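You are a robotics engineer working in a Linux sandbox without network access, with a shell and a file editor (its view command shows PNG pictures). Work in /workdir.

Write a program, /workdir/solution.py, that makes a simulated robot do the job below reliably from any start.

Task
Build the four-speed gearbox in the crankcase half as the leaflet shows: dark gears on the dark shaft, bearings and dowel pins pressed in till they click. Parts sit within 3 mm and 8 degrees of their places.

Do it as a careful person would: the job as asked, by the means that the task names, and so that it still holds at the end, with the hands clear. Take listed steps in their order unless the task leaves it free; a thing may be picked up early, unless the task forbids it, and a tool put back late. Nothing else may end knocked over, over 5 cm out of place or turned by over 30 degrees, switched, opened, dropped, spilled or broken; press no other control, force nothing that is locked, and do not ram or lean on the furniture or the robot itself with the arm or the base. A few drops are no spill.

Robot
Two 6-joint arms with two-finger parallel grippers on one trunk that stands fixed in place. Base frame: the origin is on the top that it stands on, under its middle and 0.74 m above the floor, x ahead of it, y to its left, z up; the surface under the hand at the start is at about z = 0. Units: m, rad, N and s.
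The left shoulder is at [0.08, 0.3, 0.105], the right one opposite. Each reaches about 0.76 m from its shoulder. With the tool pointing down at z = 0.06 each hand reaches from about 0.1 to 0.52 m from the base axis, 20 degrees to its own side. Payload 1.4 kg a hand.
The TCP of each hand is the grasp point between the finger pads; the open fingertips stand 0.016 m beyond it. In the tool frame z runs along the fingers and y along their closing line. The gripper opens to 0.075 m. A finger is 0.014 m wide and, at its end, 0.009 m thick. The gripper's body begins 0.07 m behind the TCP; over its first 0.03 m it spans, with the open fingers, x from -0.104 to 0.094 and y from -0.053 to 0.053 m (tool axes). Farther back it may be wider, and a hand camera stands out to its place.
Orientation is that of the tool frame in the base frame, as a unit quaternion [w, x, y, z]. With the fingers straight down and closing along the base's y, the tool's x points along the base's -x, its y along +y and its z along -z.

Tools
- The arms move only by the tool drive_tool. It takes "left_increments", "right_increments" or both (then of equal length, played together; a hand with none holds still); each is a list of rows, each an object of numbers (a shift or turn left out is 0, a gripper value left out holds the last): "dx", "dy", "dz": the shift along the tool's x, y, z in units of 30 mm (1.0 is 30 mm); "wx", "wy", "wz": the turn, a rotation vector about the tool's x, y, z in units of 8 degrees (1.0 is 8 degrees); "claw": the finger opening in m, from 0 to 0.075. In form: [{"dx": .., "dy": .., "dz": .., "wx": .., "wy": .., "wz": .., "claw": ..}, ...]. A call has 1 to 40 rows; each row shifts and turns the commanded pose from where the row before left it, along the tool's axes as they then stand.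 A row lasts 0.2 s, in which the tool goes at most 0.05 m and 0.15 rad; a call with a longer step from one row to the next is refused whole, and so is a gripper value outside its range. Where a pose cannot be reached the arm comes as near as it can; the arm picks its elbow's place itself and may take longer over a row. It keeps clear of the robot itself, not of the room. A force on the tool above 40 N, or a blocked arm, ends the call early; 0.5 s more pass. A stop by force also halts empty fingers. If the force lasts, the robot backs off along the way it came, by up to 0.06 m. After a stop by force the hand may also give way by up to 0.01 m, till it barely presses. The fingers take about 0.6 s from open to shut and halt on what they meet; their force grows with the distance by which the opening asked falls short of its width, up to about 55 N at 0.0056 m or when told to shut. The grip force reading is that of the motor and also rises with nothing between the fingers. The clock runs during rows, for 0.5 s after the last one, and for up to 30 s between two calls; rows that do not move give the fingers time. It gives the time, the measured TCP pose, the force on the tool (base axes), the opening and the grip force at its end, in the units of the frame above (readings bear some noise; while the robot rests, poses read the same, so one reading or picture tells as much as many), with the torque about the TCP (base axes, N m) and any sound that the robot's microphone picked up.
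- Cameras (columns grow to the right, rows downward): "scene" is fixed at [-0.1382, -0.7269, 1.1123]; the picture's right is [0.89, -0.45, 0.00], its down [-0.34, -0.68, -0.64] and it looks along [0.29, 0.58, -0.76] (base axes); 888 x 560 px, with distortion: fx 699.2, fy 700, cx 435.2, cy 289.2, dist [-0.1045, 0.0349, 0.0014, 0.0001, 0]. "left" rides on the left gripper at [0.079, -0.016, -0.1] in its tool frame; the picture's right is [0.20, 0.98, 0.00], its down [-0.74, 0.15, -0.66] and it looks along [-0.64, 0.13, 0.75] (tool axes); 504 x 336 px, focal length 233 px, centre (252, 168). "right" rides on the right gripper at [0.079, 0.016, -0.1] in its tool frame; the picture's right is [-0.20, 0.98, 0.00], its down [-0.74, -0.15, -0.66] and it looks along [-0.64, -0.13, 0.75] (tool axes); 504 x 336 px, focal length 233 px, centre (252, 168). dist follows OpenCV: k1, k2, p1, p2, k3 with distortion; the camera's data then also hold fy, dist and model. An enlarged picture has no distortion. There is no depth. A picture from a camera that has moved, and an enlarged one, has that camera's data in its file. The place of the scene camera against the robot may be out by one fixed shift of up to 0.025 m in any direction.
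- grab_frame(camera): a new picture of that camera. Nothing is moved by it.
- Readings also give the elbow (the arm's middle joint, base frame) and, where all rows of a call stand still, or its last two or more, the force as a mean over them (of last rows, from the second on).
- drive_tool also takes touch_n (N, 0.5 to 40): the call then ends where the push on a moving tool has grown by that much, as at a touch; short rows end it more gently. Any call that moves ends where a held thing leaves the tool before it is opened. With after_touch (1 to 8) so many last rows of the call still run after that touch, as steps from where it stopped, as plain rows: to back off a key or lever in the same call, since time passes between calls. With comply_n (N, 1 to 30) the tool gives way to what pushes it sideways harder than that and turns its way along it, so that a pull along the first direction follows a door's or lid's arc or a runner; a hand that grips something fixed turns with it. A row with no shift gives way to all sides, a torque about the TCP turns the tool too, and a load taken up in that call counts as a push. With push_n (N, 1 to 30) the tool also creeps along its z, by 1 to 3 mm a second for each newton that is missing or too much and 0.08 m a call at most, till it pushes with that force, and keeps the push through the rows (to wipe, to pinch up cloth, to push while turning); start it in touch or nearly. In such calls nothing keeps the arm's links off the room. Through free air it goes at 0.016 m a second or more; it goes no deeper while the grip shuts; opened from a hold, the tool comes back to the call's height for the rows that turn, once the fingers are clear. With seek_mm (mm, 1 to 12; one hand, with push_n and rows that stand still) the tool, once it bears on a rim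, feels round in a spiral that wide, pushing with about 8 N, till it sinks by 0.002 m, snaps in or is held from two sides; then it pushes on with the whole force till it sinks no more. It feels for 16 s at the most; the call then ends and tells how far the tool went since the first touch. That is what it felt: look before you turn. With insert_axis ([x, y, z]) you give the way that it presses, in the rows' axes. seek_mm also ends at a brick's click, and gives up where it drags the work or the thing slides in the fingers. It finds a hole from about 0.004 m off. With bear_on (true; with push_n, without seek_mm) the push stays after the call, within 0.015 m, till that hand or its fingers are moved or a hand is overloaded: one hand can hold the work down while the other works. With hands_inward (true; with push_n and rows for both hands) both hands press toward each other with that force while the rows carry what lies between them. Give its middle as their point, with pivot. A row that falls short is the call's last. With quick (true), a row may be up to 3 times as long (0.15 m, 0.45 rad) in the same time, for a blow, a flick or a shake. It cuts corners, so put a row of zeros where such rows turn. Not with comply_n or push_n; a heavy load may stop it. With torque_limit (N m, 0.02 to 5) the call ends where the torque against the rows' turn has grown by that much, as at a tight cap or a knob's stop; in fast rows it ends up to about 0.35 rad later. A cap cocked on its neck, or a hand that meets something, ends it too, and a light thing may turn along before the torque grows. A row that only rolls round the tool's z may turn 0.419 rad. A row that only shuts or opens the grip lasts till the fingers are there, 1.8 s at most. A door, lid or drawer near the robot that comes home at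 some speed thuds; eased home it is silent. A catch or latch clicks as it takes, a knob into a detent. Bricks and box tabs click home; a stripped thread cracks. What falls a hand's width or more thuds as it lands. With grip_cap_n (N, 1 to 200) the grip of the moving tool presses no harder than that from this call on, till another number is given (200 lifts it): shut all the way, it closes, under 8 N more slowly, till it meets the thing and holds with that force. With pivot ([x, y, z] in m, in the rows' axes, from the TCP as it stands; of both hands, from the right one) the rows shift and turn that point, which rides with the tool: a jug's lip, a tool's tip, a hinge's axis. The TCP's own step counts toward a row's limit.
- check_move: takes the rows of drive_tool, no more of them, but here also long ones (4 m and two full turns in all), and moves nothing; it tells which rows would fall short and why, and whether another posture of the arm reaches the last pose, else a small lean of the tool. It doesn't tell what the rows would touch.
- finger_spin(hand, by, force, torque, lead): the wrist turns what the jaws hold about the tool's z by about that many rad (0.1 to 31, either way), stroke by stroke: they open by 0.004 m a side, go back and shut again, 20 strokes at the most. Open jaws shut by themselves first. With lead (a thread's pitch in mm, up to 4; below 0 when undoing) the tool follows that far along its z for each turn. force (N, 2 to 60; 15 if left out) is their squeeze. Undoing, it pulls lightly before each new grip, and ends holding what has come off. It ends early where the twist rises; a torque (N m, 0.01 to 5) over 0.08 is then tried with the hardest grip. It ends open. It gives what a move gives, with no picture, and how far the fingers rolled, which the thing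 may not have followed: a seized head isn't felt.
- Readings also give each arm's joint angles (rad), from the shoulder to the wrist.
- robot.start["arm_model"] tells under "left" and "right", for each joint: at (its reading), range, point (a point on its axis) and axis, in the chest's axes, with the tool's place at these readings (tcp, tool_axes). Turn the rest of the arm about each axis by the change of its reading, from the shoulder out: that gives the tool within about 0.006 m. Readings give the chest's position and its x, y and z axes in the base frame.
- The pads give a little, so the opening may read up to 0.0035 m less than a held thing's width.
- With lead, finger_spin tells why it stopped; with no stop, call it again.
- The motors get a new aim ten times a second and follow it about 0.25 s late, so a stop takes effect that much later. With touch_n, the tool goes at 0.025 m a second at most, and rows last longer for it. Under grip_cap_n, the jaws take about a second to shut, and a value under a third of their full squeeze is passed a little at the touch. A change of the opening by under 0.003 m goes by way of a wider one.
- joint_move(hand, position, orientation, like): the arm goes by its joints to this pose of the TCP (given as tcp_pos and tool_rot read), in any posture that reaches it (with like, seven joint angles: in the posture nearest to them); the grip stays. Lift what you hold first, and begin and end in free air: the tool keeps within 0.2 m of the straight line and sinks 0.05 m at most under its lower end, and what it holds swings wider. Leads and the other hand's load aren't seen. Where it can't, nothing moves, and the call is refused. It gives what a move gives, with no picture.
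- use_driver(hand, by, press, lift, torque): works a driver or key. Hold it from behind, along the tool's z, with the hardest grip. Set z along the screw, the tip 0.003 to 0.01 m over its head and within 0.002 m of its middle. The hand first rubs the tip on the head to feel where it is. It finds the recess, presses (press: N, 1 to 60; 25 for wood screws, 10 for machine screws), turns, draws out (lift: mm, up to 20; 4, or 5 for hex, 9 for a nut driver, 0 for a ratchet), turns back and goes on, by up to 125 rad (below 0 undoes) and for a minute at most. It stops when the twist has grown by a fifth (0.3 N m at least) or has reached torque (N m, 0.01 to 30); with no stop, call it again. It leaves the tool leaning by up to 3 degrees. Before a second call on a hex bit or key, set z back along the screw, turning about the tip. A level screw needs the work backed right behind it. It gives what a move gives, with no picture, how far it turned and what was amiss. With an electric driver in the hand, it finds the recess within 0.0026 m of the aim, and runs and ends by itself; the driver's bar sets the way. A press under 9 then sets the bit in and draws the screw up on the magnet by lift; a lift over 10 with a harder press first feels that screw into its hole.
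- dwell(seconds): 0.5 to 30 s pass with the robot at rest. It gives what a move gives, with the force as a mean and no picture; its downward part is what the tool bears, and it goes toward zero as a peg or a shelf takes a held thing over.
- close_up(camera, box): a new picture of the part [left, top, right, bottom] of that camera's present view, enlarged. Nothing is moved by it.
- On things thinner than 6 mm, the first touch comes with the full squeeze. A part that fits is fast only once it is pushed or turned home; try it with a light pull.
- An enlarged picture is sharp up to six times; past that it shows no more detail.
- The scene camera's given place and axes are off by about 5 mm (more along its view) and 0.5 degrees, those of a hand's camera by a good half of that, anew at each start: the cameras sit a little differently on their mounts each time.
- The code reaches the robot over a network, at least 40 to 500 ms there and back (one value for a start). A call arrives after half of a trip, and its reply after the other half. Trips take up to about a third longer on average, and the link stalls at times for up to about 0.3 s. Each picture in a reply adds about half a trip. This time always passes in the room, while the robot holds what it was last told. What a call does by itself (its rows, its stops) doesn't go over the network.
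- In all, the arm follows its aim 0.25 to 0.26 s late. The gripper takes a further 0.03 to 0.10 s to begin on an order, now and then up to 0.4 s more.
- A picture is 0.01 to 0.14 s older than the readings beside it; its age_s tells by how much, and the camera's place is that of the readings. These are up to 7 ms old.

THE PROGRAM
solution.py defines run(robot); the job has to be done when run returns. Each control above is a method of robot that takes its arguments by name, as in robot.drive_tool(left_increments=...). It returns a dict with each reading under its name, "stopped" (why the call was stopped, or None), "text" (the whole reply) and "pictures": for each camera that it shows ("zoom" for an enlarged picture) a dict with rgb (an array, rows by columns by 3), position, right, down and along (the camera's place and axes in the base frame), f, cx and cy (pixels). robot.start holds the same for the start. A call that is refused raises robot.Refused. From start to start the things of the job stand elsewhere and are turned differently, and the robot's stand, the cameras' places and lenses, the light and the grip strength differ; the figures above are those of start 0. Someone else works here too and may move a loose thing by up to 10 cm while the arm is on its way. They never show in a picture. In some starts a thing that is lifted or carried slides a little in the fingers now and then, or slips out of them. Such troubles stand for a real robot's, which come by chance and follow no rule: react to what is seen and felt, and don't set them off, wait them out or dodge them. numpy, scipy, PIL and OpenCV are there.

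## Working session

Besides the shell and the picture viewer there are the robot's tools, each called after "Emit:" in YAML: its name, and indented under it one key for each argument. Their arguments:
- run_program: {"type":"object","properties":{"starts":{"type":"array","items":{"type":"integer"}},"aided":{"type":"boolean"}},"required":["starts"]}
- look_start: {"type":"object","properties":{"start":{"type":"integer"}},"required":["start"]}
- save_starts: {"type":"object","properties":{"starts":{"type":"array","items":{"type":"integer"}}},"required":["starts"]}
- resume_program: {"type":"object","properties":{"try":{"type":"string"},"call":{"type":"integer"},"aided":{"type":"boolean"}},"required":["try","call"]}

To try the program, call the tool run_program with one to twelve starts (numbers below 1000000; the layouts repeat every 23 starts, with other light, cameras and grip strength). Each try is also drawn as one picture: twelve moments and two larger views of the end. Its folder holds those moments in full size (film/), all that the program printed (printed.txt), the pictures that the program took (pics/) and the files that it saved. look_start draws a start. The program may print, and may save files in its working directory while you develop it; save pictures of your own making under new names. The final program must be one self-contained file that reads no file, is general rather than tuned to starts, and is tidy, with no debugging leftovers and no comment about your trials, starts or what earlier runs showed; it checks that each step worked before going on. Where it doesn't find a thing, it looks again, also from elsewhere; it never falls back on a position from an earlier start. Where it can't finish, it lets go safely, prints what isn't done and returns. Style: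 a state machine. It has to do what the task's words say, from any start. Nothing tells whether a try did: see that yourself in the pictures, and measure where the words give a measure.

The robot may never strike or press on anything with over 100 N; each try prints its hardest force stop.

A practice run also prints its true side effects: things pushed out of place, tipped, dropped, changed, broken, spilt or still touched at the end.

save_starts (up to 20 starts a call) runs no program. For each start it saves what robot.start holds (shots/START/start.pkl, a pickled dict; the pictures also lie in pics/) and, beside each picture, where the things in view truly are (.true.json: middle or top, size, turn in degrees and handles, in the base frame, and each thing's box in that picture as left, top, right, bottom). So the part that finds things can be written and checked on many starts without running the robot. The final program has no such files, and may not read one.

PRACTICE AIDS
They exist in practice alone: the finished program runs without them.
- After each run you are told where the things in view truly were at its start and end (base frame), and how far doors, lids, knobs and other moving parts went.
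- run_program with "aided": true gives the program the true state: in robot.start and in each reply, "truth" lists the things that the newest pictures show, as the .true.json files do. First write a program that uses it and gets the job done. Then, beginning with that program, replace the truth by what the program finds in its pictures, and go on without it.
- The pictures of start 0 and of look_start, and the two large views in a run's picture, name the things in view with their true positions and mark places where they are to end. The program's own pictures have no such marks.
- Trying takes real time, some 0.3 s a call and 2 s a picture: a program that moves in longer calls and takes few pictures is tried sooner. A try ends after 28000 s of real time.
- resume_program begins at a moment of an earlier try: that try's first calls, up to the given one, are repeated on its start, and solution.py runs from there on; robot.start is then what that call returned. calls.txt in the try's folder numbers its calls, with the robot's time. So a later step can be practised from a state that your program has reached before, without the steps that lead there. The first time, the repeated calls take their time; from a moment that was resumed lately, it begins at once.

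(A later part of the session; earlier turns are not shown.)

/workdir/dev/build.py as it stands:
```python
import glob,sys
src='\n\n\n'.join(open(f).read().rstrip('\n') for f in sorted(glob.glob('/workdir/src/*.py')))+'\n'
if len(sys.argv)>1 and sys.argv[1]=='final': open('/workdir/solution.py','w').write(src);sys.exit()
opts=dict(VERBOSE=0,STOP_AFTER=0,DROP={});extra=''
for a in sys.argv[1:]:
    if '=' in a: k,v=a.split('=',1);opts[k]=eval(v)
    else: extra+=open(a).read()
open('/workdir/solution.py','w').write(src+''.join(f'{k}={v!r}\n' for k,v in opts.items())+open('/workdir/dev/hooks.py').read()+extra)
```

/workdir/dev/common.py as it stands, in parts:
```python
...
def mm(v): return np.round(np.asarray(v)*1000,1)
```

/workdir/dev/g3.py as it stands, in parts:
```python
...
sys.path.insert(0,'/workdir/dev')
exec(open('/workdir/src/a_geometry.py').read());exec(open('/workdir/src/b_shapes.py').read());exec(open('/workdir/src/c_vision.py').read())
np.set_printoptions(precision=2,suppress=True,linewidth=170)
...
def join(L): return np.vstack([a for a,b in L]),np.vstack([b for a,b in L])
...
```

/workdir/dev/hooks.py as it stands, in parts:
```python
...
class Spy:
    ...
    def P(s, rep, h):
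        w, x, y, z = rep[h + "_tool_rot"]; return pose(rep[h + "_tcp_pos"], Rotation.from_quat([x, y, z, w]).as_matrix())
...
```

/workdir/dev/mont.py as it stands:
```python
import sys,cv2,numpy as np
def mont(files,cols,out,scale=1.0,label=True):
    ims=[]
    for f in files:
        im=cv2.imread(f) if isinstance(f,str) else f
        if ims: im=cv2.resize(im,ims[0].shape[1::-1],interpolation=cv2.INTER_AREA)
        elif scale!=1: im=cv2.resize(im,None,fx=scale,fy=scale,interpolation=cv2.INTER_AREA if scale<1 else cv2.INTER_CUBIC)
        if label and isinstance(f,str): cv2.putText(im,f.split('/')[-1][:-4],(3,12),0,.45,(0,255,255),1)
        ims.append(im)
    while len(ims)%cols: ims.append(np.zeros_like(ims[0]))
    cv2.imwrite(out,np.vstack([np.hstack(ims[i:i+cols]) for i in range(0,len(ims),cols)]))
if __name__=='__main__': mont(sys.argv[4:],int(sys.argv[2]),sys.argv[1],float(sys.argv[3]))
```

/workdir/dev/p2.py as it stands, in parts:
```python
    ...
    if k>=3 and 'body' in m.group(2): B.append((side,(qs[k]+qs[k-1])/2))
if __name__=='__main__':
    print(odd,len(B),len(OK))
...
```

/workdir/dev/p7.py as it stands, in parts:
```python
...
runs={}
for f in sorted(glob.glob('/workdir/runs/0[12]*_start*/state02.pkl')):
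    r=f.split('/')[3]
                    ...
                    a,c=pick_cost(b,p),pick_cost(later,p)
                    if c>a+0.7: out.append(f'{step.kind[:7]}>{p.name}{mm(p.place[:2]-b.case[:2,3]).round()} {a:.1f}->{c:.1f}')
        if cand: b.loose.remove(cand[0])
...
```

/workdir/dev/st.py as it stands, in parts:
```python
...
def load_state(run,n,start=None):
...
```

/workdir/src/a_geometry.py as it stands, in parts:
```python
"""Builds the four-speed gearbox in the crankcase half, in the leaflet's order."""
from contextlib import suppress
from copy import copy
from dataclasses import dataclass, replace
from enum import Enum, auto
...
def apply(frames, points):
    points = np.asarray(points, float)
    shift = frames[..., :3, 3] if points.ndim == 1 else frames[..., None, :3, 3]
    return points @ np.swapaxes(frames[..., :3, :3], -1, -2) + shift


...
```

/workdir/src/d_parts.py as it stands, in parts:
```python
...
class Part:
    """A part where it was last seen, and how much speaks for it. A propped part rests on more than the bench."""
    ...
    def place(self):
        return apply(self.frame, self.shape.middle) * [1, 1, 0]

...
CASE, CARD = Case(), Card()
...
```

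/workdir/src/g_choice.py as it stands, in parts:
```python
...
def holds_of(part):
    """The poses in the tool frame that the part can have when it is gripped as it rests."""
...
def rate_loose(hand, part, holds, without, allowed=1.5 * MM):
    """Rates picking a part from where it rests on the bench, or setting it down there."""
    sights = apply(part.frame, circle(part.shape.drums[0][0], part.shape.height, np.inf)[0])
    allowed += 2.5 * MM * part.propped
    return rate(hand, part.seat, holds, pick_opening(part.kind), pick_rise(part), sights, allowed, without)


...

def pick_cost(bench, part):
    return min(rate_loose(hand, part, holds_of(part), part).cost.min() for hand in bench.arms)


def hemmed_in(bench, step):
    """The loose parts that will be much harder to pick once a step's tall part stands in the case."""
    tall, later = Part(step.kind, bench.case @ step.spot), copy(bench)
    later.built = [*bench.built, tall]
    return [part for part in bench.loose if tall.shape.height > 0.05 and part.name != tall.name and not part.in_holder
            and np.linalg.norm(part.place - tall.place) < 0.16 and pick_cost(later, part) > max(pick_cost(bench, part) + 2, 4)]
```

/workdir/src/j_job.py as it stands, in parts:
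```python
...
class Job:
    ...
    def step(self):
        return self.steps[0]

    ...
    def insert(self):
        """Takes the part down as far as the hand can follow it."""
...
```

```bash
cd /workdir; cat src/d_parts.py src/i_hand.py
```

```text
# ---------------------------------------------------------------- the kit (sizes in mm)

def gear(teeth):
    tip = 0.75 * teeth + 1.5
    collar = [(15.2, 10)] if tip > 19 else []
    return Turned([(8.8, 14.24), (9.56, 15), (11.74, 15), (12.45, 13.9), (12.45, 10), *collar, (tip, 10), (tip, 0),
                   (9.2, 0)], teeth)


def rod(radius, top, chamfer):
    return [(0, top), (radius - chamfer, top), (radius, top - chamfer)]


def pinion(radius, hub, teeth, spigot):
    tip = 0.75 * teeth + 1.5
    return [(radius, 24), (hub, 24), (hub, 19), (tip, 19), (tip, 9), (spigot, 9), (spigot, 1)]


# Ranges of log(red / green) and log(blue / green).
TINTS = {"grey": (-0.1, 0.17, -0.3, 0.12), "orange": (0.12, 1.2, -0.9, -0.05), "red": (0.4, 2.0, -0.6, 0.15),
         "yellow": (-0.12, 0.33, -2.5, -0.4), "blue": (-1.5, -0.05, 0.15, 1.5), "bronze": (0.1, 0.9, -1.5, -0.42)}


@dataclass
class Kind:
    """A kind of part: the width and fingertip height of its grip, the circles (radius, height) that show its tint,
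    and the tint of its flank. Its weight and how it lies when it has fallen over follow from its shape. A slight part
    is too small for its size in a picture to tell its distance."""
    shape: Turned
    width: float
    grip: float
    tint: str
    marks: list
    flank: str = "grey"

    def __post_init__(self):
        self.width, self.grip = self.width * MM, self.grip * MM
        self.marks = np.vstack([circle(radius, height, np.inf)[0][::2] for radius, height in self.marks]) * MM
        self.tall, self.slight = self.shape.height > 2 * self.shape.radius, self.shape.radius < 6 * MM
        radii, lows, highs = np.array(self.shape.drums).T
        volumes = np.pi * (radii ** 2 - self.shape.profile[0, 0] ** 2) * (highs - lows)
        self.weight = min(STEEL * volumes.sum(), 3.0)
        balance, angles = np.average((lows + highs) / 2, weights=volumes), np.arange(80, 100, 0.25) * DEG
        radii, heights = self.shape.profile.T
        levels = (np.outer(np.sin(angles), radii) + np.outer(np.cos(angles), balance - heights)).max(1)
        self.lying = pose(levels.min() * UP) @ about(1, angles[np.argmin(levels)]) @ pose(-balance * UP)


def gear_kind(teeth, tint):
    return Kind(gear(teeth), 1.5 * teeth - 1, 2.5, tint, [(13.9, 10)] if teeth > 20 else [(12.45, 12)])


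STEEL = 77e3
SHANK = [(5, 35), (5, 60), (5, 85)]
KINDS = {
    "bearing": Kind(ring(7.7, 16, 9, 0.8, marks=(10.0, 13.7)), 32, 4.3, "orange", [(11.85, 9)]),
    "main shaft": Kind(Turned(rod(8.5, 96, 1.4) + pinion(8.5, 10, 14, 7.4), 14), 17, 76, "grey", SHANK),
    "counter shaft": Kind(Turned(rod(8.5, 96, 1.4) + [(8.5, 9), (7.4, 9), (7.4, 1)]), 17, 76, "grey", SHANK),
    "kick shaft": Kind(Turned(rod(7, 109, 1.3) + pinion(7, 10.4, 22, 6), 22), 14, 85, "yellow", SHANK,
                       "yellow"),
    "white bright gear": gear_kind(40, "grey"),
    "red bright gear": gear_kind(34, "red"),
    "red dark gear": gear_kind(20, "red"),
    "yellow bright gear": gear_kind(30, "yellow"),
    "yellow dark gear": gear_kind(24, "yellow"),
    "blue bright gear": gear_kind(26, "blue"),
    "blue dark gear": gear_kind(28, "blue"),
    "spacer ring": Kind(ring(8.8, 13, 10, 0.8), 26, 2.5, "grey", [(10.9, 10)]),
    "bronze bush": Kind(ring(8.8, 12, 14, 0.8), 24, 3, "bronze", [(8.8, 11), (10.4, 14), (12, 8)], "bronze"),
    "shift drum": Kind(Turned(rod(6, 81, 1.1) + [(6, 69), (15, 69), (16, 68), (16, 9), (6, 9), (6, 1)]), 32, 52,
                       "grey", [(11, 69), (10, 45)]),
    "dowel pin": Kind(Turned(rod(5, 22, 1.2) + [(5, 1.2)], spacing=1.0), 10, 13, "grey", [(2, 22)]),
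}
HOLDER_FOOT, HOLDER_PITCH = 6 * MM, 55 * MM
IN_HOLDER = ("main shaft", "counter shaft")


def stands(frame):
    return lean(frame) < 45 * DEG


@dataclass(eq=False)
class Part:
    """A part where it was last seen, and how much speaks for it. A propped part rests on more than the bench."""
    name: str
    frame: np.ndarray
    evidence: float = 0.0
    brightness: float = 0.0
    propped: bool = False

    @property
    def kind(self):
        return KINDS[self.name]

    @property
    def shape(self):
        return self.kind.shape

    @property
    def standing(self):
        return stands(self.frame)

    @property
    def tidy(self):
        return self.standing and not self.propped

    @property
    def in_holder(self):
        return self.name in IN_HOLDER and self.tidy and self.frame[2, 3] > 0

    @property
    def place(self):
        return apply(self.frame, self.shape.middle) * [1, 1, 0]

    @property
    def seat(self):
        """The part's frame, whichever way the part is spun about its axis."""
        return squared(self.frame, LEFT if self.standing else np.cross(UP, self.frame[:3, 2]))

    def resting(self, frame):
        """The pose nearest to a frame in which the part rests, at the height at which it stood."""
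        if self.propped:
            return frame
        axis, grip = frame[:3, 2], self.kind.grip * UP
        rest = pose(self.frame[2, 3] * UP) if stands(frame) else about(2, heading(axis)) @ self.kind.lying
        return pose(rest[:3, 3] + (apply(frame, grip) - apply(rest, grip)) * [1, 1, 0],
                    swing(axis, rest[:3, 2]) @ frame[:3, :3])


class Card:
    """The leaflet's card. Its frame lies on the bench under the middle of its lower edge; it leans back along x."""
    WIDTH, DEPTH, LOW, HIGH = 420, 151, 14, 270
    middle = np.array([DEPTH, 0, LOW + HIGH]) / 2 * MM
    grain, teeth = 2 * MM, 0

    def __init__(self):
        left, right = ([(0, y, self.LOW), (self.DEPTH, y, self.HIGH)] for y in (self.WIDTH / 2, -self.WIDTH / 2))
        corners = np.array([*left, *right[::-1], left[0]])
        self.outline = polyline(corners * MM, 6 * MM)
        self.hides = Convex(np.vstack([corners, corners * [1, 1, 0]])).hides

    def edges(self, eye):
        return self.outline


class Case:
    """The crankcase half. Its frame lies on the bench under the counter shaft, with y toward the main shaft."""
    FLOOR, SEAT, RIM, WALL = 26.0, 35.0, 51.0, 4.95
    CORNERS = [(-48.95, -75.85, 27), (54.4, -79.4, 27), (79.6, -1.95, 27), (69.2, 85.6, 27), (-49, 94.1, 27)]
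    HOLES = {"main": (0, 40.5, SEAT, 16.35, 20.35), "counter": (0, 0, SEAT, 16.35, 20.35),
             "kick": (0, -47, SEAT, 6.25, 13), "drum": (48, 28.3, SEAT, 6.25, 13),
             "near pin": (-30, 90.3, RIM, 5.15, 9.5), "far pin": (50.1, -67.7, RIM, 5.15, 9.5)}
    BOARD = (14.3, 7, 81.3, 110, 19)
    middle = np.array([12, 7, 43]) * MM
    grain, teeth = 1.2 * MM, 0

    def __init__(self):
        outer, inner = rounded(self.CORNERS, 0), rounded(self.CORNERS, self.WALL)
        self.hull = Convex([(x, y, z) for x, y in outer for z in (0, self.RIM - 0.8)])
        x, y, half_x, half_y, top = self.BOARD
        self.board = Convex(list(product((x - half_x, x + half_x), (y - half_y, y + half_y), (-1, top - 1))))
        self.window = Convex([(x, y, z) for x, y in inner for z in (0, 100)])
        self.collars = [(ring(bore, radius, 3, 0.9, spacing=2.5), np.array([x, y, top - 3]) * MM)
                        for x, y, top, bore, radius in self.HOLES.values()]
        self.bosses = [(post(radius, self.SEAT - 2.2), np.array([x, y, 0]) * MM)
                       for x, y, top, _, radius in self.HOLES.values() if top == self.SEAT]
        loops = [np.c_[line, np.full(len(line), self.RIM)] * MM for line in (outer, inner)]
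        points, tangents = joined([polyline(np.vstack([loop, loop[:1]]), 3 * MM) for loop in loops])
        keep = np.all([np.hypot(*(points - foot)[:, :2].T) > collar.radius for collar, foot in self.collars], 0)
        self.rim = points[keep], tangents[keep]
        self.outline = rounded(self.CORNERS, self.WALL / 2)[np.arange(35) % 7 % 3 == 0]

    def edges(self, eye):
        curves = [self.rim]
        for collar, foot in self.collars:
            points, tangents = collar.edges(eye - foot)
            keep = points[:, 2] > 1.5 * MM
            points = points + foot
            if foot[2] < self.SEAT * MM:
                keep &= self.through_window(points, eye, 0.0)
            else:
                in_wall = (self.hull.distance(points * [1, 1, 0.5]) < 0) & (self.window.distance(points) > 0)
                keep &= ~in_wall | (np.hypot(*(points - foot)[:, :2].T) < 7 * MM)
            curves.append((points[keep], tangents[keep]))
        return joined(curves)

    def through_window(self, points, eye, margin):
        share = (self.RIM * MM - points[:, 2:]) / np.maximum(eye[2] - points[:, 2:], 1e-6)
        return self.window.distance(points + np.maximum(share, 0) * (eye - points)) < -margin

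    def hides(self, points, eye, margin):
        open_to_view = self.through_window(points, eye, margin) & (points[:, 2] > (self.FLOOR - 5) * MM)
        for boss, foot in self.bosses:
            open_to_view &= ~boss.hides(points - foot, eye - foot, margin)
        return self.hull.hides(points, eye, margin) & ~open_to_view | self.board.hides(points, eye, margin)

    def spot(self, hole, height):
        return pose(np.array([*self.HOLES[hole][:2], height]) * MM)


CASE, CARD = Case(), Card()


@dataclass
class Step:
    """One part of the leaflet: the heights of its foot when home and where it first meets its hole or shaft."""
    kind: str
    hole: str
    home: float
    entry: float
    pressed: bool = False

    @property
    def threaded(self):
        return self.entry > Case.RIM

    @property
    def spot(self):
        return CASE.spot(self.hole, self.home)

    @property
    def depth(self):
        return (self.entry - self.home) * MM

    @property
    def leeway(self):
        """How far above its home the part may be let go."""
        return min(self.depth - 7 * MM, 0.03) if self.threaded else {"bearing": 8.5, "dowel pin": 3}.get(self.kind, 2) * MM


def leaflet_steps():
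    floor, top = Case.FLOOR, Case.FLOOR + 96
    steps = [Step("bearing", hole, floor, Case.SEAT, pressed=True) for hole in ("main", "counter")]
    steps += [Step(hole + " shaft", hole, floor, Case.SEAT) for hole in ("main", "counter")]
    steps += [Step("white bright gear", "counter", floor + 9, top), Step("kick shaft", "kick", floor, Case.SEAT)]
    for colour, height in (("red", 24), ("yellow", 39), ("blue", 54)):
        steps += [Step(colour + " dark gear", "main", floor + height, top),
                  Step(colour + " bright gear", "counter", floor + height, top)]
    for kind, height in (("spacer ring", 69), ("bronze bush", 79)):
        steps += [Step(kind, hole, floor + height, top) for hole in ("main", "counter")]
    steps.append(Step("shift drum", "drum", floor, Case.SEAT))
    return steps + [Step("dowel pin", hole, Case.RIM - 10, Case.RIM, pressed=True) for hole in ("near pin", "far pin")]
# ---------------------------------------------------------------- a hand at work

class Unseen(Interrupted):
    """A thing is not seen where it should be."""


class Hand(Arm):
    """An arm that knows the bench: it finds its way there, measures things with its camera and may hold a part."""
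    CASE_SPREAD = [0.02, 0.02, 0.02, 4 * DEG, 4 * DEG, 6 * DEG]
    SPAN = 0.12

    def __init__(self, robot, name, bench):
        self.bench, self.barred = bench, []
        self.part = self.carried = None
        super().__init__(robot, name)

    @property
    def hold(self):
        return squared(self.carried, LEFT)

    @property
    def holding(self):
        return self.part is not None and self.opening > 4 * MM

    def send(self, rows):
        super().send(rows)
        if self.part is not None and not self.holding:
            raise Interrupted("the part has slipped out")

    def take(self, part):
        self.part, self.carried, self.load = part, inverse(self.tool) @ part.frame, part.kind.weight
        part.propped = False

    def part_with(self):
        """Counts the part as no longer held, and gives it with the pose that it had in the fingers."""
        part, part.frame = self.part, self.tool @ self.carried
        self.part, self.carried, self.load = None, None, 0.0
        return part

    def let_go(self, rise):
        """Opens the fingers a little and lifts them off what they held."""
        self.ease()
        self.grip(self.opening + 2 * RELEASE_PLAY + 2 * MM)
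        self.rise(rise)

    def rise(self, way, opening=None):
        """Takes the fingertips straight up."""
        stations = [self.joints, *ascent(self, self.tool, apply(self.tool, TIP * UP)[2] + way, TIP * UP)]
        if np.isnan(stations).any():
            raise Interrupted("out of reach")
        self.follow(paced(self, np.array(stations), np.full(len(stations), 5 * MM)), opening)

    def balls(self, opening=None):
        """Balls that cover the hand, also with its fingers at another opening, and what it holds."""
        balls = [hand_balls(self.side, width) for width in (self.opening, opening) if width is not None]
        return np.vstack(balls if self.part is None else [*balls, part_balls(self.part.shape, self.carried)])

    def travel(self, joints, opening=None):
        """Goes to a posture. A part is carried low if all tall things are known; fingers move only in the clear."""
        pivot, balls = TIP * UP if self.part is None else self.carried[:3, 3], self.balls(opening)
        path = route(self, self.bench, joints, balls, pivot, self.part is not None and self.bench.charted)
        if opening is not None and abs(opening - self.opening) > 2 * MM:
            first = np.argmax(np.minimum(clearance(self.bench, self.calibration.tool([self.joints, *path]), balls), 0.012))
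            if first:
                self.follow(path[:first + 1])
                path = path[first - 1:] if first == len(path) else path[first:]
        self.follow(path, opening, rest=2)

    def overlook(self, point, turn=0.0):
        """Goes where the camera overlooks the bench round a point."""
        near_case = np.linalg.norm((point - self.bench.case[:3, 3])[:2]) < 0.25
        self.travel(vantage(self, point, 0.18 if near_case else 0.15, turn), WIDEST)

    def view(self, points, without=None):
        view = self.look(points)
        view.blockers += self.bench.blockers(without)
        if self.part is not None and without is not self.part:
            view.blockers.append((self.part.shape, self.tool @ self.carried))
        return view

    def could_see(self, part):
        """Whether nothing on the bench should hide much of a part from the camera."""
        self.lens.pose, self.lens.blockers = self.tool @ self.mount, self.bench.blockers(part)
        outline, _ = part.shape.edges(apply(inverse(part.frame), self.lens.eye))
        return self.lens.sees(apply(part.frame, outline)).mean() > 0.65

    def sight_case(self, radius=0.012):
        """Corrects the calibration by a look at the case; tells whether it was seen."""
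        case = self.bench.case
        view = self.view(box(case @ pose(CASE.middle), 0.08 + radius, 0))
        view.blockers = [blocker for blocker in view.blockers if blocker[0] is not CASE]
        fit = locate(view, CASE, case, self.CASE_SPREAD, radius)
        if fit.quality < 0.7:
            wider = locate(view, CASE, case, self.CASE_SPREAD, 1.5 * radius, 6,
                           starts=variants(view, CASE, case, 4 * DEG, 0.05))
            fit = max(fit, wider, key=lambda fit: fit.quality)
        if fit.quality < 0.56 or fit.count < 100:
            return False
        self.learn(view, fit, case, [0.2 * MM] * 3 + [0.1 * DEG] * 3)
        return True

    def sight_loose(self, part, first):
        """Looks at a part on the bench and corrects its place and the calibration; gives the view if it is seen."""
        radius, spread = (0.025, [6 * MM] * 3 + [2 * DEG] * 2) if first else (7 * MM, [1.5 * MM] * 3 + [0.7 * DEG] * 2)
        if part.propped:
            self.sight_case()
        view = self.view(box(part.frame, part.shape.radius + radius, part.shape.height), part)
        starts = slewed(part, np.arange(-6, 7, 2) * DEG) if first and not part.standing else None
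        if first and part.propped:
            starts, spread = variants(view, part.shape, part.frame, 6 * DEG, 0.04), FREE_SPREAD[:5]
        fit = locate(view, part.shape, part.frame, [*spread, 1], radius, starts=starts)
        if fit.quality < (0.5 if not part.kind.slight else 0.45 if first else 0.33) or fit.count < 25:
            return None
        if part.kind.slight and not part.propped:
            seen, resting = apply(np.array([fit.frame, part.resting(fit.frame)]), part.kind.grip * UP)
            fit.frame = pose(view.on_plane(view.project(seen), resting[2]) - seen) @ fit.frame
        elif not part.propped:
            expected = part.resting(fit.frame)
            unmoved = first and part.standing and np.linalg.norm((expected - part.frame)[:2, 3]) < 0.015
            sway = 10 if not part.standing else 2 * DEG if part.in_holder else 0.4 * DEG
            expected[:2, 3] = part.frame[:2, 3]
            self.learn(view, fit, expected, [3 * MM if unmoved else 1] * 2 + [0.5 * MM, sway, sway, 10])
        part.frame, part.evidence = part.resting(fit.frame), outline_evidence(part, fit)
        return view

    def sight_held(self, points=()):
        """Measures how the part sits in the fingers, in which it may have slid; gives the view."""
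        part = self.part
        view = self.view([*box(self.tool @ self.carried, part.shape.radius + 8 * MM, part.shape.height), *points], part)
        frame = self.tool @ self.carried
        fit = locate(view, part.shape, frame, [3 * MM] * 3 + [4 * DEG] * 2 + [1], 8 * MM)
        if fit.quality < 0.62:
            swung = self.tool @ pose(TIP * UP) @ about(1, np.arange(-24, 25, 6) * DEG) @ pose(-TIP * UP) @ self.carried
            wider = locate(view, part.shape, frame, [8 * MM] * 3 + [12 * DEG] * 2 + [1], 15 * MM, 5, starts=list(swung))
            fit = wider if wider.quality > fit.quality + 0.08 else fit
        if fit.quality < 0.48 or fit.count < 25:
            raise Unseen("the part in the fingers")
        if part.kind.slight and lean(inverse(frame) @ fit.frame) < 8 * DEG:
            fit.frame = pose(likeliest_shift(view, *apply(np.array([frame, fit.frame]), part.shape.middle))) @ frame
        self.carried = inverse(self.tool) @ fit.frame
        view.blockers.append((part.shape, fit.frame))
        return view

    def sight_built(self, part, reach):
        """The pose of a part in the case, which may lean or sit up to reach above its place; None if it is not seen."""
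        view = self.view(box(part.frame, part.shape.radius + 0.012, part.shape.height + reach), part)
        starts, long = list(raised(part.frame, np.arange(0, reach + MM, 8 * MM))), part.shape.height > 0.05
        if long:
            starts += [part.frame @ about(2, yaw) @ about(0, tip) @ about(2, -yaw)
                       for tip in (3 * DEG, 6 * DEG) for yaw in np.arange(8) * np.pi / 4]
        fit = locate(view, part.shape, part.frame, [2 * MM, 2 * MM, 6 * MM + reach / 4, 4 * DEG, 4 * DEG, 1], 7 * MM, 4,
                     starts=starts)
        if fit.quality < 0.45 or fit.count < 25 or fit.frame[2, 3] < part.frame[2, 3] - (6 if long else 3.5) * MM:
            return None
        seated = long and fit.frame[2, 3] < part.frame[2, 3] + 3 * MM and measure_lean(view, part, fit.frame)
        return part.frame if seated else fit.frame


def likeliest_shift(view, expected, seen):
    """How a held part has moved that lies somewhere on the line of sight to seen: hardly at all, or straight up or down."""
    shifts = seen - expected + np.outer(np.arange(-15, 15, 0.1) * MM, unit(seen - view.eye))
    misses = (shifts / (0.7 * MM)) ** 2
    return shifts[np.argmin(misses[:, :2].sum(1) + np.minimum(misses[:, 2], 4 + misses[:, 2] / 30))]


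def measure_lean(view, part, guess):
    """Measures how a tall part leans whose foot sits in the case; tells whether it could."""
    blockers = view.blockers
    view.blockers = [blocker for blocker in blockers if blocker[1] is not part.frame]
    foot, top = part.frame[:3, 3], part.shape.height * UP

    def pinned(frame):
        return pose(foot, swing(frame[:3, 2], unit(apply(frame, top) - foot)) @ frame[:3, :3])
    spread = [0.3 * MM, 0.3 * MM, 0.7 * MM, 3 * DEG, 3 * DEG, 1]
    fits = [refine(view, part.shape, pinned(frame), spread, 4, upright(pinned(frame)))
            for _, frame in slide(view, part.shape, pinned(guess), 6 * MM, 3)]
    view.blockers = blockers
    fit = max(fits, key=lambda fit: fit.quality, default=Fit(part.frame))
    measured = fit.quality > 0.5 and fit.count >= 25
    if measured:
        part.frame = pinned(fit.frame)
    return measured
```

```bash
cd /workdir; cat src/f_planner.py
```

```text
# ---------------------------------------------------------------- room to move

def column(frame, top, radius=0.0, half=(0.0, 0.0), slope=0.0):
    """An obstacle that rises from the bench: a rounded box in plan, whose top may slope along its x."""
    return [*frame[:2, 3], heading(frame[:2, 0]), *half, radius, top, slope]


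def gaps(columns, balls):
    """How far each ball (x, y, z, radius) is beside and above each column."""
    x, y, yaw, half_u, half_v, radius, top, slope = columns.T.astype(np.float32)
    balls = balls.astype(np.float32)[..., None]
    dx, dy = balls[..., 0, :] - x, balls[..., 1, :] - y
    u, v = dx * np.cos(yaw) + dy * np.sin(yaw), dy * np.cos(yaw) - dx * np.sin(yaw)
    beside = np.hypot(np.maximum(np.abs(u) - half_u, 0), np.maximum(np.abs(v) - half_v, 0)) - radius
    above = balls[..., 2, :] - top - slope * np.clip(u, -half_u, half_u)
    return beside - balls[..., 3, :], above - balls[..., 3, :]


def clearances(columns, beside, above):
    """The distance from each column to the nearest ball."""
    above = above / np.hypot(1, columns[:, 7]).astype(np.float32)
    return np.where(above > 0, np.hypot(np.maximum(beside, 0), above), np.maximum(beside, above)).min(-2)


@cache
def hand_balls(side, opening):
    """Balls that cover the fingers, the gripper's body and its camera, in the tool frame."""
    half, balls = opening / 2 / MM, []
    for z in (TIP / MM, 9, 2, -5, -12, -20, -28, -36, -45, -53):
        back, thick = (np.interp(z, [-61, TIP / MM], ends) for ends in ([-104, TIP_BACK / MM], [25, 7]))
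        balls += [(x, sign * (half + y), z, 0) for x in np.linspace(back, 5, int((5 - back) / 11) + 2)
                  for y in (0, thick) for sign in (-1, 1)]
    wide = max(49, half + 21)
    balls += [(x, y, -66, 5) for x in np.linspace(-99, 5, 11) for y in np.linspace(-wide, wide, 11)]
    balls += [(x, y, -85, 10) for x in (-94, -47, 0) for y in (-43, 0, 43)]
    balls += [(-44, 0, z, 32) for z in (-110, -140)] + [(-44, 0, -175, 45), (79, -16 * side, -111, 17)]
    balls += [(x, -x * side / 5, -117, 6) for x in (0, 15, 30, 45, 58)]
    return np.array(balls) * MM


def self_room(side, joints, balls):
    """How much nearer to the bases and to its own upper arm the robot would let a hand come in these postures."""
    upper, _, _, tool = links(side, joints)
    points = apply(tool, balls[:, :3])
    bases = np.maximum(np.abs(np.abs(points) - shoulder(1) * [1, 1, 0]) - [0.037, 0.105, 0.058], 0)
    beside = apply(inverse(upper), points)
    beside[..., 2] -= np.clip(beside[..., 2], 0, UPPER_ARM)
    return (np.minimum(np.linalg.norm(bases, axis=-1) - 0.005, np.linalg.norm(beside, axis=-1) - 0.047) - balls[:, 3]).min(-1)


def part_balls(shape, frame):
    balls = []
    for radius, low, high in shape.drums:
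        if high - low > 3 * radius:
            balls += [(0, 0, z, radius) for z in np.linspace(low + radius, high - radius, 6)]
        else:
            balls += [(*point, 0) for z in (low, high) for point in circle(radius, z, np.inf)[0]]
    return moved_balls(frame, np.array(balls))


def moved_balls(frames, balls):
    centres = apply(frames, balls[:, :3])
    return np.concatenate([centres, np.broadcast_to(balls[:, 3:], centres[..., :1].shape)], -1)


class Bench:
    """What is known to be on the bench."""

    def __init__(self):
        self.case = self.card = self.holder = None
        self.arms, self.loose, self.built = [], [], []

    @property
    def charted(self):
        """Whether it is known where all the long parts are."""
        known = [part.name for part in self.loose + self.built + [arm.part for arm in self.arms if arm.part]]
        return all(name in known for name, kind in KINDS.items() if kind.shape.height > 0.03)

    def columns(self, *without):
        """All obstacles, the bench itself first and then the robot's trunk and bases."""
        columns = [column(np.eye(4), 0, 5.0), column(np.eye(4), 1.0, 0.055)]
        for arm in self.arms:
            columns += [column(arm.foot, 0.2, 0.04), column(arm.foot, 0.004, 0.01, (0.014, 0.08))]
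        if self.case is None:
            return np.array(columns)
        x, y, half_x, half_y, top = np.array(Case.BOARD) * MM
        columns.append(column(self.case @ pose([x, y, 0]), top, 2 * MM, (half_x - 2 * MM, half_y - 2 * MM)))
        columns.append(column(self.case @ pose([0.012, 0.007, 0]), Case.FLOOR * MM, 0.02, (0.04, 0.064)))
        for start, end in zip(CASE.outline * MM, np.roll(CASE.outline, 1, 0) * MM):
            wall = self.case @ pose([*(start + end) / 2, 0]) @ about(2, heading(end - start))
            columns.append(column(wall, Case.RIM * MM, 3 * MM, (np.linalg.norm(end - start) / 2, 0)))
        for hole, (_, _, top, _, radius) in Case.HOLES.items():
            columns.append(column(self.case @ CASE.spot(hole, 0), top * MM, radius * MM))
        columns.append(column(self.card @ pose(CARD.middle), CARD.middle[2] + 0.01, 5 * MM,
                              (Card.DEPTH / 2 * MM, Card.WIDTH / 2 * MM), (Card.HIGH - Card.LOW) / Card.DEPTH))
        columns.append(column(self.card @ pose([Card.DEPTH * MM + 0.22, 0, 0]), 2.0, 0.2, (0, 2.0)))
        if self.holder is not None:
            columns.append(column(self.holder, 0.015, 2 * MM, (0.11, 0.045)))
        for part in self.loose + self.built:
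            if part not in without:
                for radius, low, high in part.shape.drums:
                    ends = apply(part.frame, [low * UP, high * UP])
                    run = ends[1] - ends[0]
                    columns.append(column(pose(ends.mean(0)) @ about(2, heading(run)),
                                          ends[:, 2].max() + radius * np.sin(lean(part.frame)), radius,
                                          (np.hypot(*run[:2]) / 2, 0)))
        return np.array(columns)

    def room(self, places, without=None):
        """How far each of these places is from the nearest obstacle."""
        return gaps(self.columns(without)[1:], np.c_[places, np.zeros(len(places))])[0].min(1)

    def support(self, places, radius):
        """The height of what a thing of this radius would come to rest on at each of these places."""
        beside, above = gaps(self.columns(), np.c_[places * [1, 1, 0], np.full(len(places), radius)])
        return np.where(beside < 0, -above - radius, 0).max(1)

    def gaps_round(self, part):
        """The low obstacles, and how far a part's outline and its core are beside and above them."""
        balls = np.vstack([part_balls(part.shape, part.frame), [*apply(part.frame, part.shape.middle), 8 * MM]])
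        columns = self.columns(*(other for other in self.loose if other.name == part.name))
        columns = columns[columns[:, 6] < 0.19]
        return columns, *gaps(columns, balls)

    def bears(self, part):
        """Whether a part could rest where it seems to be: neither inside of something nor in the air."""
        if part.in_holder:
            return self.holder is None or np.linalg.norm(part.place - self.holder[:3, 3]) < 0.1
        return abs(clearances(*self.gaps_round(part)).min()) < 8 * MM

    def props(self, part):
        return not part.in_holder and bool(self.gaps_round(part)[1][:, 1:].min() < MM)

    def fixed_blockers(self):
        return [(CASE, self.case), (CARD, self.card)] + [(part.shape, part.frame) for part in self.built]

    def blockers(self, without=None):
        return [(CASE, self.case)] + [(part.shape, part.frame) for part in self.loose + self.built if part is not without]


def near(columns, points, distance):
    beside, _ = gaps(columns, np.c_[points, np.zeros(len(points))])
    return columns[beside.min(0) < distance]


def clearance(bench, frames, balls, without=None):
    """For each of these tool frames, the distance from the balls to the nearest obstacle."""
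    columns = near(bench.columns(without), frames[:, :3, 3], 0.17)
    return np.array([clearances(columns, *gaps(columns, moved_balls(frame, balls))).min() for frame in frames])


# ---------------------------------------------------------------- ways through the air

def aloft(arm, frame, height, radius=1.0, pivot=np.zeros(3)):
    """The joints that bring a point of a tool frame up to a height and in to a radius. The tool is pitched outward as
    needed; near the base it swings about the wrist and gives way outward as it rises."""
    point = apply(frame, pivot)
    outward = (point - shoulder(arm.side)) * [1, 1, 0]
    place = point - unit(outward) * max(np.linalg.norm(outward) - radius, 0) + max(height - point[2], 0) * UP
    facing = about(2, heading(outward))
    frames = pose(place) @ facing @ about(1, -np.arange(0, 80, 2) * DEG) @ facing.T @ pose(-point) @ frame
    wrists = (apply(frames, -TOOL) - shoulder(arm.side)) @ unit(outward)
    frames[:, :3, 3] += np.outer(np.maximum(min(wrists[0], 0.2) - wrists, 0), unit(outward))
    frame = frames[np.argmax(np.minimum(joint_room(arm.joints_for(frames)), 0.04))]
    joints = arm.joints_for(pose(np.outer(np.linspace(0, min(0.6 * (place - point)[2], 0.05), 8), unit(outward))) @ frame)
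    room = np.minimum(self_room(arm.side, joints, hand_balls(arm.side, 0.055)), 0.015)
    return joints[np.argmax(np.nan_to_num(room, nan=-1) + np.minimum(joint_room(joints), 0.02))]


def ascent(arm, frame, height, pivot):
    """Postures that take a point of a tool frame straight up to a height."""
    start = apply(frame, pivot)[2]
    return [aloft(arm, frame, level, pivot=pivot) for level in np.linspace(start, max(height, start), 6)[1:]]


def paced(arm, stations, strides):
    """Postures along a path, one for each row; each station has a longest stride, toward which the pace eases."""
    frames = links(arm.side, stations)[-1]
    shifts = np.linalg.norm(np.diff(frames[:, :3, 3], axis=0), axis=1)
    turns = np.linalg.norm(np.diff(frames[:, :3, :3], axis=0), axis=(1, 2)) / np.sqrt(2)
    ways = np.r_[0, np.cumsum(np.maximum(shifts, 0.31 * turns) + 1e-9)]
    fine = np.linspace(0, ways[-1], 200)
    paces = np.minimum((strides + 0.7 * np.abs(fine[:, None] - ways)).min(1), 0.036)
    rows = np.cumsum(fine[1] / paces)
    stops = np.interp(np.linspace(0, rows[-1], int(rows[-1]) + 2)[1:], rows, fine)
    return np.stack([np.interp(stops, ways, angles) for angles in stations.T], 1)


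def high_way(arm, ends, goal, pivot, height, radius):
    """Postures that take a point of the tool up to a height, across within a radius and down again."""
    up, down = (ascent(arm, frame, height, pivot) for frame in ends)
    corners = [up[-1], *(aloft(arm, frame, height, radius, pivot) for frame in ends), down[-1]]
    across = [np.linspace(start, end, count, endpoint=False)[1:]
              for start, end, count in zip(corners, corners[1:], (5, 20, 5))]
    return np.vstack([arm.joints, *up, across[0], corners[1], across[1], corners[2], across[2], *down[::-1], goal])


def skimming(bench, frames, balls, pivot):
    """How high a point of the tool must be along these frames: rising in good time, and only once."""
    levels = apply(frames, pivot)[:, 2]
    beside, above = gaps(near(bench.columns(), frames[:, :3, 3], 0.17), moved_balls(frames, balls))
    heights = levels + np.where(beside < 0.035, 0.03 - above, -1).max((1, 2))
    heights[[0, -1]] = np.maximum(heights, levels)[[0, -1]]
    return np.minimum(np.maximum.accumulate(heights), np.maximum.accumulate(heights[::-1])[::-1])


def low_ways(arm, bench, ends, goal, balls, pivot, ceiling):
    """Chains of postures that carry a part low over the bench, straight or in a bow, the lowest first."""
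    straight = arm.calibration.tool(np.linspace(arm.joints, goal, 28))
    aside = np.cross(UP, ends[1, :3, 3] - ends[0, :3, 3])
    options = []
    for bow in (0, 0.15, -0.15, 0.3, -0.3):
        frames = straight.copy()
        frames[:, :3, 3] += np.outer(np.sin(np.linspace(0, np.pi, len(frames))), bow * aside)
        heights = skimming(bench, frames, balls, pivot)
        options.append((heights.mean() + 0.05 * abs(bow), frames, np.minimum(heights, ceiling)))
    for _, frames, heights in sorted(options, key=lambda option: option[0])[:3]:
        frames = raised(frames, heights - apply(frames, pivot)[:, 2])
        across = np.array([aloft(arm, frame, 0, pivot=pivot) for frame in frames])
        if joint_room(across).min() > 0.02:
            up, down = (ascent(arm, frame, height, pivot) for frame, height in zip(ends, heights[[0, -1]]))
            steps = [np.linspace(start, end, 3)[1:] for start, end in zip(across, across[1:])]
            yield np.vstack([arm.joints, *up, *steps, *down[::-1], goal])


def ways(arm, bench, ends, goal, balls, pivot, low):
    """Ever higher ways between two tool frames; the high ones pass above all loose things, known or not."""
    points = apply(ends, pivot)
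    hang = (points[:, 2] - apply(ends, balls[:, :3])[..., 2].min(1)).max()
    if np.linalg.norm((points[1] - points[0])[:2]) < 0.05:
        yield high_way(arm, ends, goal, pivot, points[:, 2].max(), 1.0)
    if low:
        yield from low_ways(arm, bench, ends, goal, balls, pivot, 0.16 + hang)
    for height in (0.135, 0.165, 0.2):
        for radius in (1.0, 0.33):
            yield high_way(arm, ends, goal, pivot, height + hang, radius)


def route(arm, bench, goal, balls, pivot, low):
    """The path to a goal posture along the first way that is clear, or else along the clearest."""
    ends = np.array([arm.tool, arm.calibration.tool(goal)])
    best, best_slack = None, -np.inf
    for stations in ways(arm, bench, ends, goal, balls, pivot, low):
        if np.isnan(stations).any():
            continue
        frames = arm.calibration.tool(stations)
        clear = np.minimum(clearance(bench, frames, balls), self_room(arm.side, stations, balls) + 0.02)
        distances = np.linalg.norm(frames[:, None, :3, 3] - ends[:, :3, 3], axis=-1)
        slack = (clear - np.minimum((clear[[0, -1]] - 3 * MM + 0.15 * distances).min(1), 0.025)).min()
        slack = min(slack, 0.3 * (joint_room(stations[1:]).min() + 0.01))
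        if slack > best_slack:
            strides = np.maximum(0.6 * clear, 8 * MM)
            strides[[0, -1]] = 8 * MM
            best, best_slack = paced(arm, stations, strides), slack
        if slack >= 0:
            break
    if best is None:
        raise Interrupted("no way there")
    return best


def vantage(arm, point, height, turn=0.0):
    """A posture from which the hand camera overlooks the bench round a point, from a side given by turn."""
    outward = (point - shoulder(arm.side)) * [1, 1, 0]
    distance = np.linalg.norm(outward)
    place = shoulder(arm.side) * [1, 1, 0] + unit(outward) * np.clip(distance, 0.28, 0.53)
    inward = about(1, 2.2 * max(0.28 - distance, 0))
    return aloft(arm, pose(place) @ about(2, heading(outward) + turn) @ pose([-0.13, 0, 0]) @ inward @ DOWN, height)
```

```bash
cd /workdir/dev; cat > p9.py <<'E'
from st import *
import os,sys
from multiprocessing import Pool
runs={}
for f in sorted(glob.glob('/workdir/runs/0[12]*_start*/state02.pkl')):
    r=f.split('/')[3]
    if int(r[:3])>=11: runs[int(r.split('start')[1])%23]=r
def one(L):
    try: job=load_state(runs[L],2)
    except Exception as e: return f'{L} {e}'
    b=job.bench;out=[];case=apply(b.case,CASE.middle)*[1,1,0]
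    kinds=[s.kind for s in job.steps]
    for p in b.loose:
        if p.in_holder or np.linalg.norm(p.place-case)>0.17: continue
        n=kinds.index(p.name)
        later=copy(b);later.built=b.built+[Part(s.kind,b.case@s.spot) for s in job.steps[:n]]
        later.loose=[q for q in b.loose if kinds.index(q.name)>=n]
        a,c=pick_cost(b,p),pick_cost(later,p)
        if c>a+0.7 or c>6: out.append(f'{p.name}{mm(p.place[:2]-b.case[:2,3]).round()} {a:.1f}->{c:.1f}')
    return f'{L} {runs[L]} '+'; '.join(out)
if __name__=='__main__':
    with Pool(4) as P:
        for s in P.imap(one,sorted(runs)): print(s,flush=True)
E
nproc; cd /workdir; python3 dev/build.py >/dev/null; cd dev; time python3 p9.py; cat common.py | head -30
```

```text
2
0 015_start0 
1 015_start1 
2 015_start2 
3 015_start3 
4 015_start4 
5 020_start28 
6 015_start6 
7 015_start7 
8 015_start8 
9 015_start9 
10 015_start10 
11 015_start11 
12 020_start35 
13 020_start59 
14 020_start14 
15 020_start15 
16 020_start16 
17 020_start17 
18 020_start18 
19 020_start19 
20 020_start20 
21 020_start21 
22 020_start22 
import sys,pickle,json,glob,time
sys.path.insert(0,'/workdir/dev')
for _f in sorted(glob.glob('/workdir/src/*.py')): exec(compile(open(_f).read(),_f,'exec'))
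np.set_printoptions(precision=2,suppress=True,linewidth=170)
from mont import mont
def loadp(path):
    j=json.load(open(path+'.json'));j['rgb']=cv2.imread(path+'.png')[...,::-1].copy();return j
def loadv(path): return View(loadp(path))
def draw(v,F,P,up=1,col=(255,0,255),im=None):
    if im is None: im=cv2.resize(np.clip(v.rgb[...,::-1],0,255).astype(np.uint8),None,fx=up,fy=up,interpolation=cv2.INTER_CUBIC)
    for u in (v.project(apply(F,P))+.5)*up-.5:
        if abs(u).max()<5000: cv2.circle(im,(int(u[0]*8),int(u[1]*8)),6,col,-1,cv2.LINE_AA,3)
    return im
TRUE={'shaft bearing':'bearing','dark main shaft':'main shaft','bright counter shaft':'counter shaft','kick starter shaft':'kick shaft','white-ringed bright gear':'white bright gear',
'red-ringed bright gear':'red bright gear','red-ringed dark gear':'red dark gear','yellow-ringed bright gear':'yellow bright gear','yellow-ringed dark gear':'yellow dark gear',
'blue-ringed bright gear':'blue bright gear','blue-ringed dark gear':'blue dark gear','spacer ring':'spacer ring','bronze bush':'bronze bush','shift drum':'shift drum','dowel pin':'dowel pin'}
def mm(v): return np.round(np.asarray(v)*1000,1)
real	1m17.437s
user	2m23.836s
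sys	0m0.600s
```

```bash
cd /workdir; head -20 src/a_geometry.py; cat dev/ed.py; python3 - <<'E'
import sys;sys.path.insert(0,'dev')
from ed import *
s=open('src/g_choice.py').read()
i=s.index('def pick_cost')
s=s[:i]+'''def pick_cost(bench, part):
    return min(rate_loose(hand, part, holds_of(part), part).cost.min() for hand in bench.arms)


def hemmed_in(bench, steps):
    """The loose parts that the growing gearbox will make much harder to pick, each with its step."""
    kinds, found = [step.kind for step in steps], []
    for part in bench.loose:
        if not part.in_holder and np.linalg.norm(part.place - apply(bench.case, CASE.middle)) < 0.17:
            turn = kinds.index(part.name)
            with bench.after(steps[:turn]):
                later = pick_cost(bench, part)
            if later > 5 and later > pick_cost(bench, part) + 2:
                found.append((steps[turn], part))
    return found
'''
open('src/g_choice.py','w').write(s)
s=open('src/f_planner.py').read()
s=s.replace('''    def columns(self, *without):
        """All obstacles, the bench''','''    @contextmanager
    def after(self, steps):
        """For a while, the bench is as it will be after these steps."""
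        loose, built = self.loose, self.built
        self.loose = [part for part in loose if part.name not in [step.kind for step in steps]]
        self.built = built + [Part(step.kind, self.case @ step.spot) for step in steps]
        yield
        self.loose, self.built = loose, built

    def columns(self, *without):
        """All obstacles, the bench''')
open('src/f_planner.py','w').write(s)
s=open('src/a_geometry.py').read()
s=s.replace('from contextlib import suppress','from contextlib import contextmanager, suppress').replace('from copy import copy\n','')
open('src/a_geometry.py','w').write(s)
E
grep -n "copy(" src/*.py; cd dev; python3 - <<'E'
s=open('p9.py').read()
s=s.replace('''        later=copy(b);later.built=b.built+[Part(s.kind,b.case@s.spot) for s in job.steps[:n]]
        later.loose=[q for q in b.loose if kinds.index(q.name)>=n]
        a,c=pick_cost(b,p),pick_cost(later,p)
''','''        a=pick_cost(b,p)
        with b.after(job.steps[:n]): c=pick_cost(b,p)
''').replace('Pool(4)','Pool(2)')
open('p9.py','w').write(s)
E
time python3 p9.py
```

```text
"""Builds the four-speed gearbox in the crankcase half, in the leaflet's order."""
from contextlib import suppress
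from copy import copy
from dataclasses import dataclass, replace
from enum import Enum, auto
from functools import cache
from itertools import product

import cv2
import numpy as np
from scipy.spatial import ConvexHull
from scipy.spatial.transform import Rotation

MM = 0.001
DEG = np.pi / 180
AHEAD, LEFT, UP = np.eye(3)


# ---------------------------------------------------------------- poses

def sub(path, old, new, count=1):
    s=open(path).read(); assert old in s, (path, old); open(path,'w').write(s.replace(old,new,count))
def cut(path, start, end, new):
    s=open(path).read(); a=s.index(start); b=s.index(end,a) if end else len(s); open(path,'w').write(s[:a]+new+s[b:])
src/f_planner.py:222:        frames = straight.copy()
0 015_start0 
1 015_start1 
2 015_start2 
3 015_start3 
4 015_start4 
5 020_start28 
6 015_start6 
7 015_start7 yellow dark gear[141.  -3.] 3.0->4.2
8 015_start8 yellow dark gear[139.  24.] 2.4->3.9
9 015_start9 red bright gear[140.  42.] 3.5->5.4; dowel pin[159. -10.] 2.9->3.8
10 015_start10 
11 015_start11 
12 020_start35 
13 020_start59 
14 020_start14 
15 020_start15 
16 020_start16 
17 020_start17 
18 020_start18 dowel pin[158.  14.] 0.7->1.5
19 020_start19 dowel pin[104.  35.] 3.4->5.9
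20 020_start20 blue dark gear[139.  80.] 2.4->3.2
21 020_start21 
22 020_start22 dowel pin[104. -28.] 2.9->15.6
real	1m11.489s
user	2m18.224s
sys	0m0.363s
```

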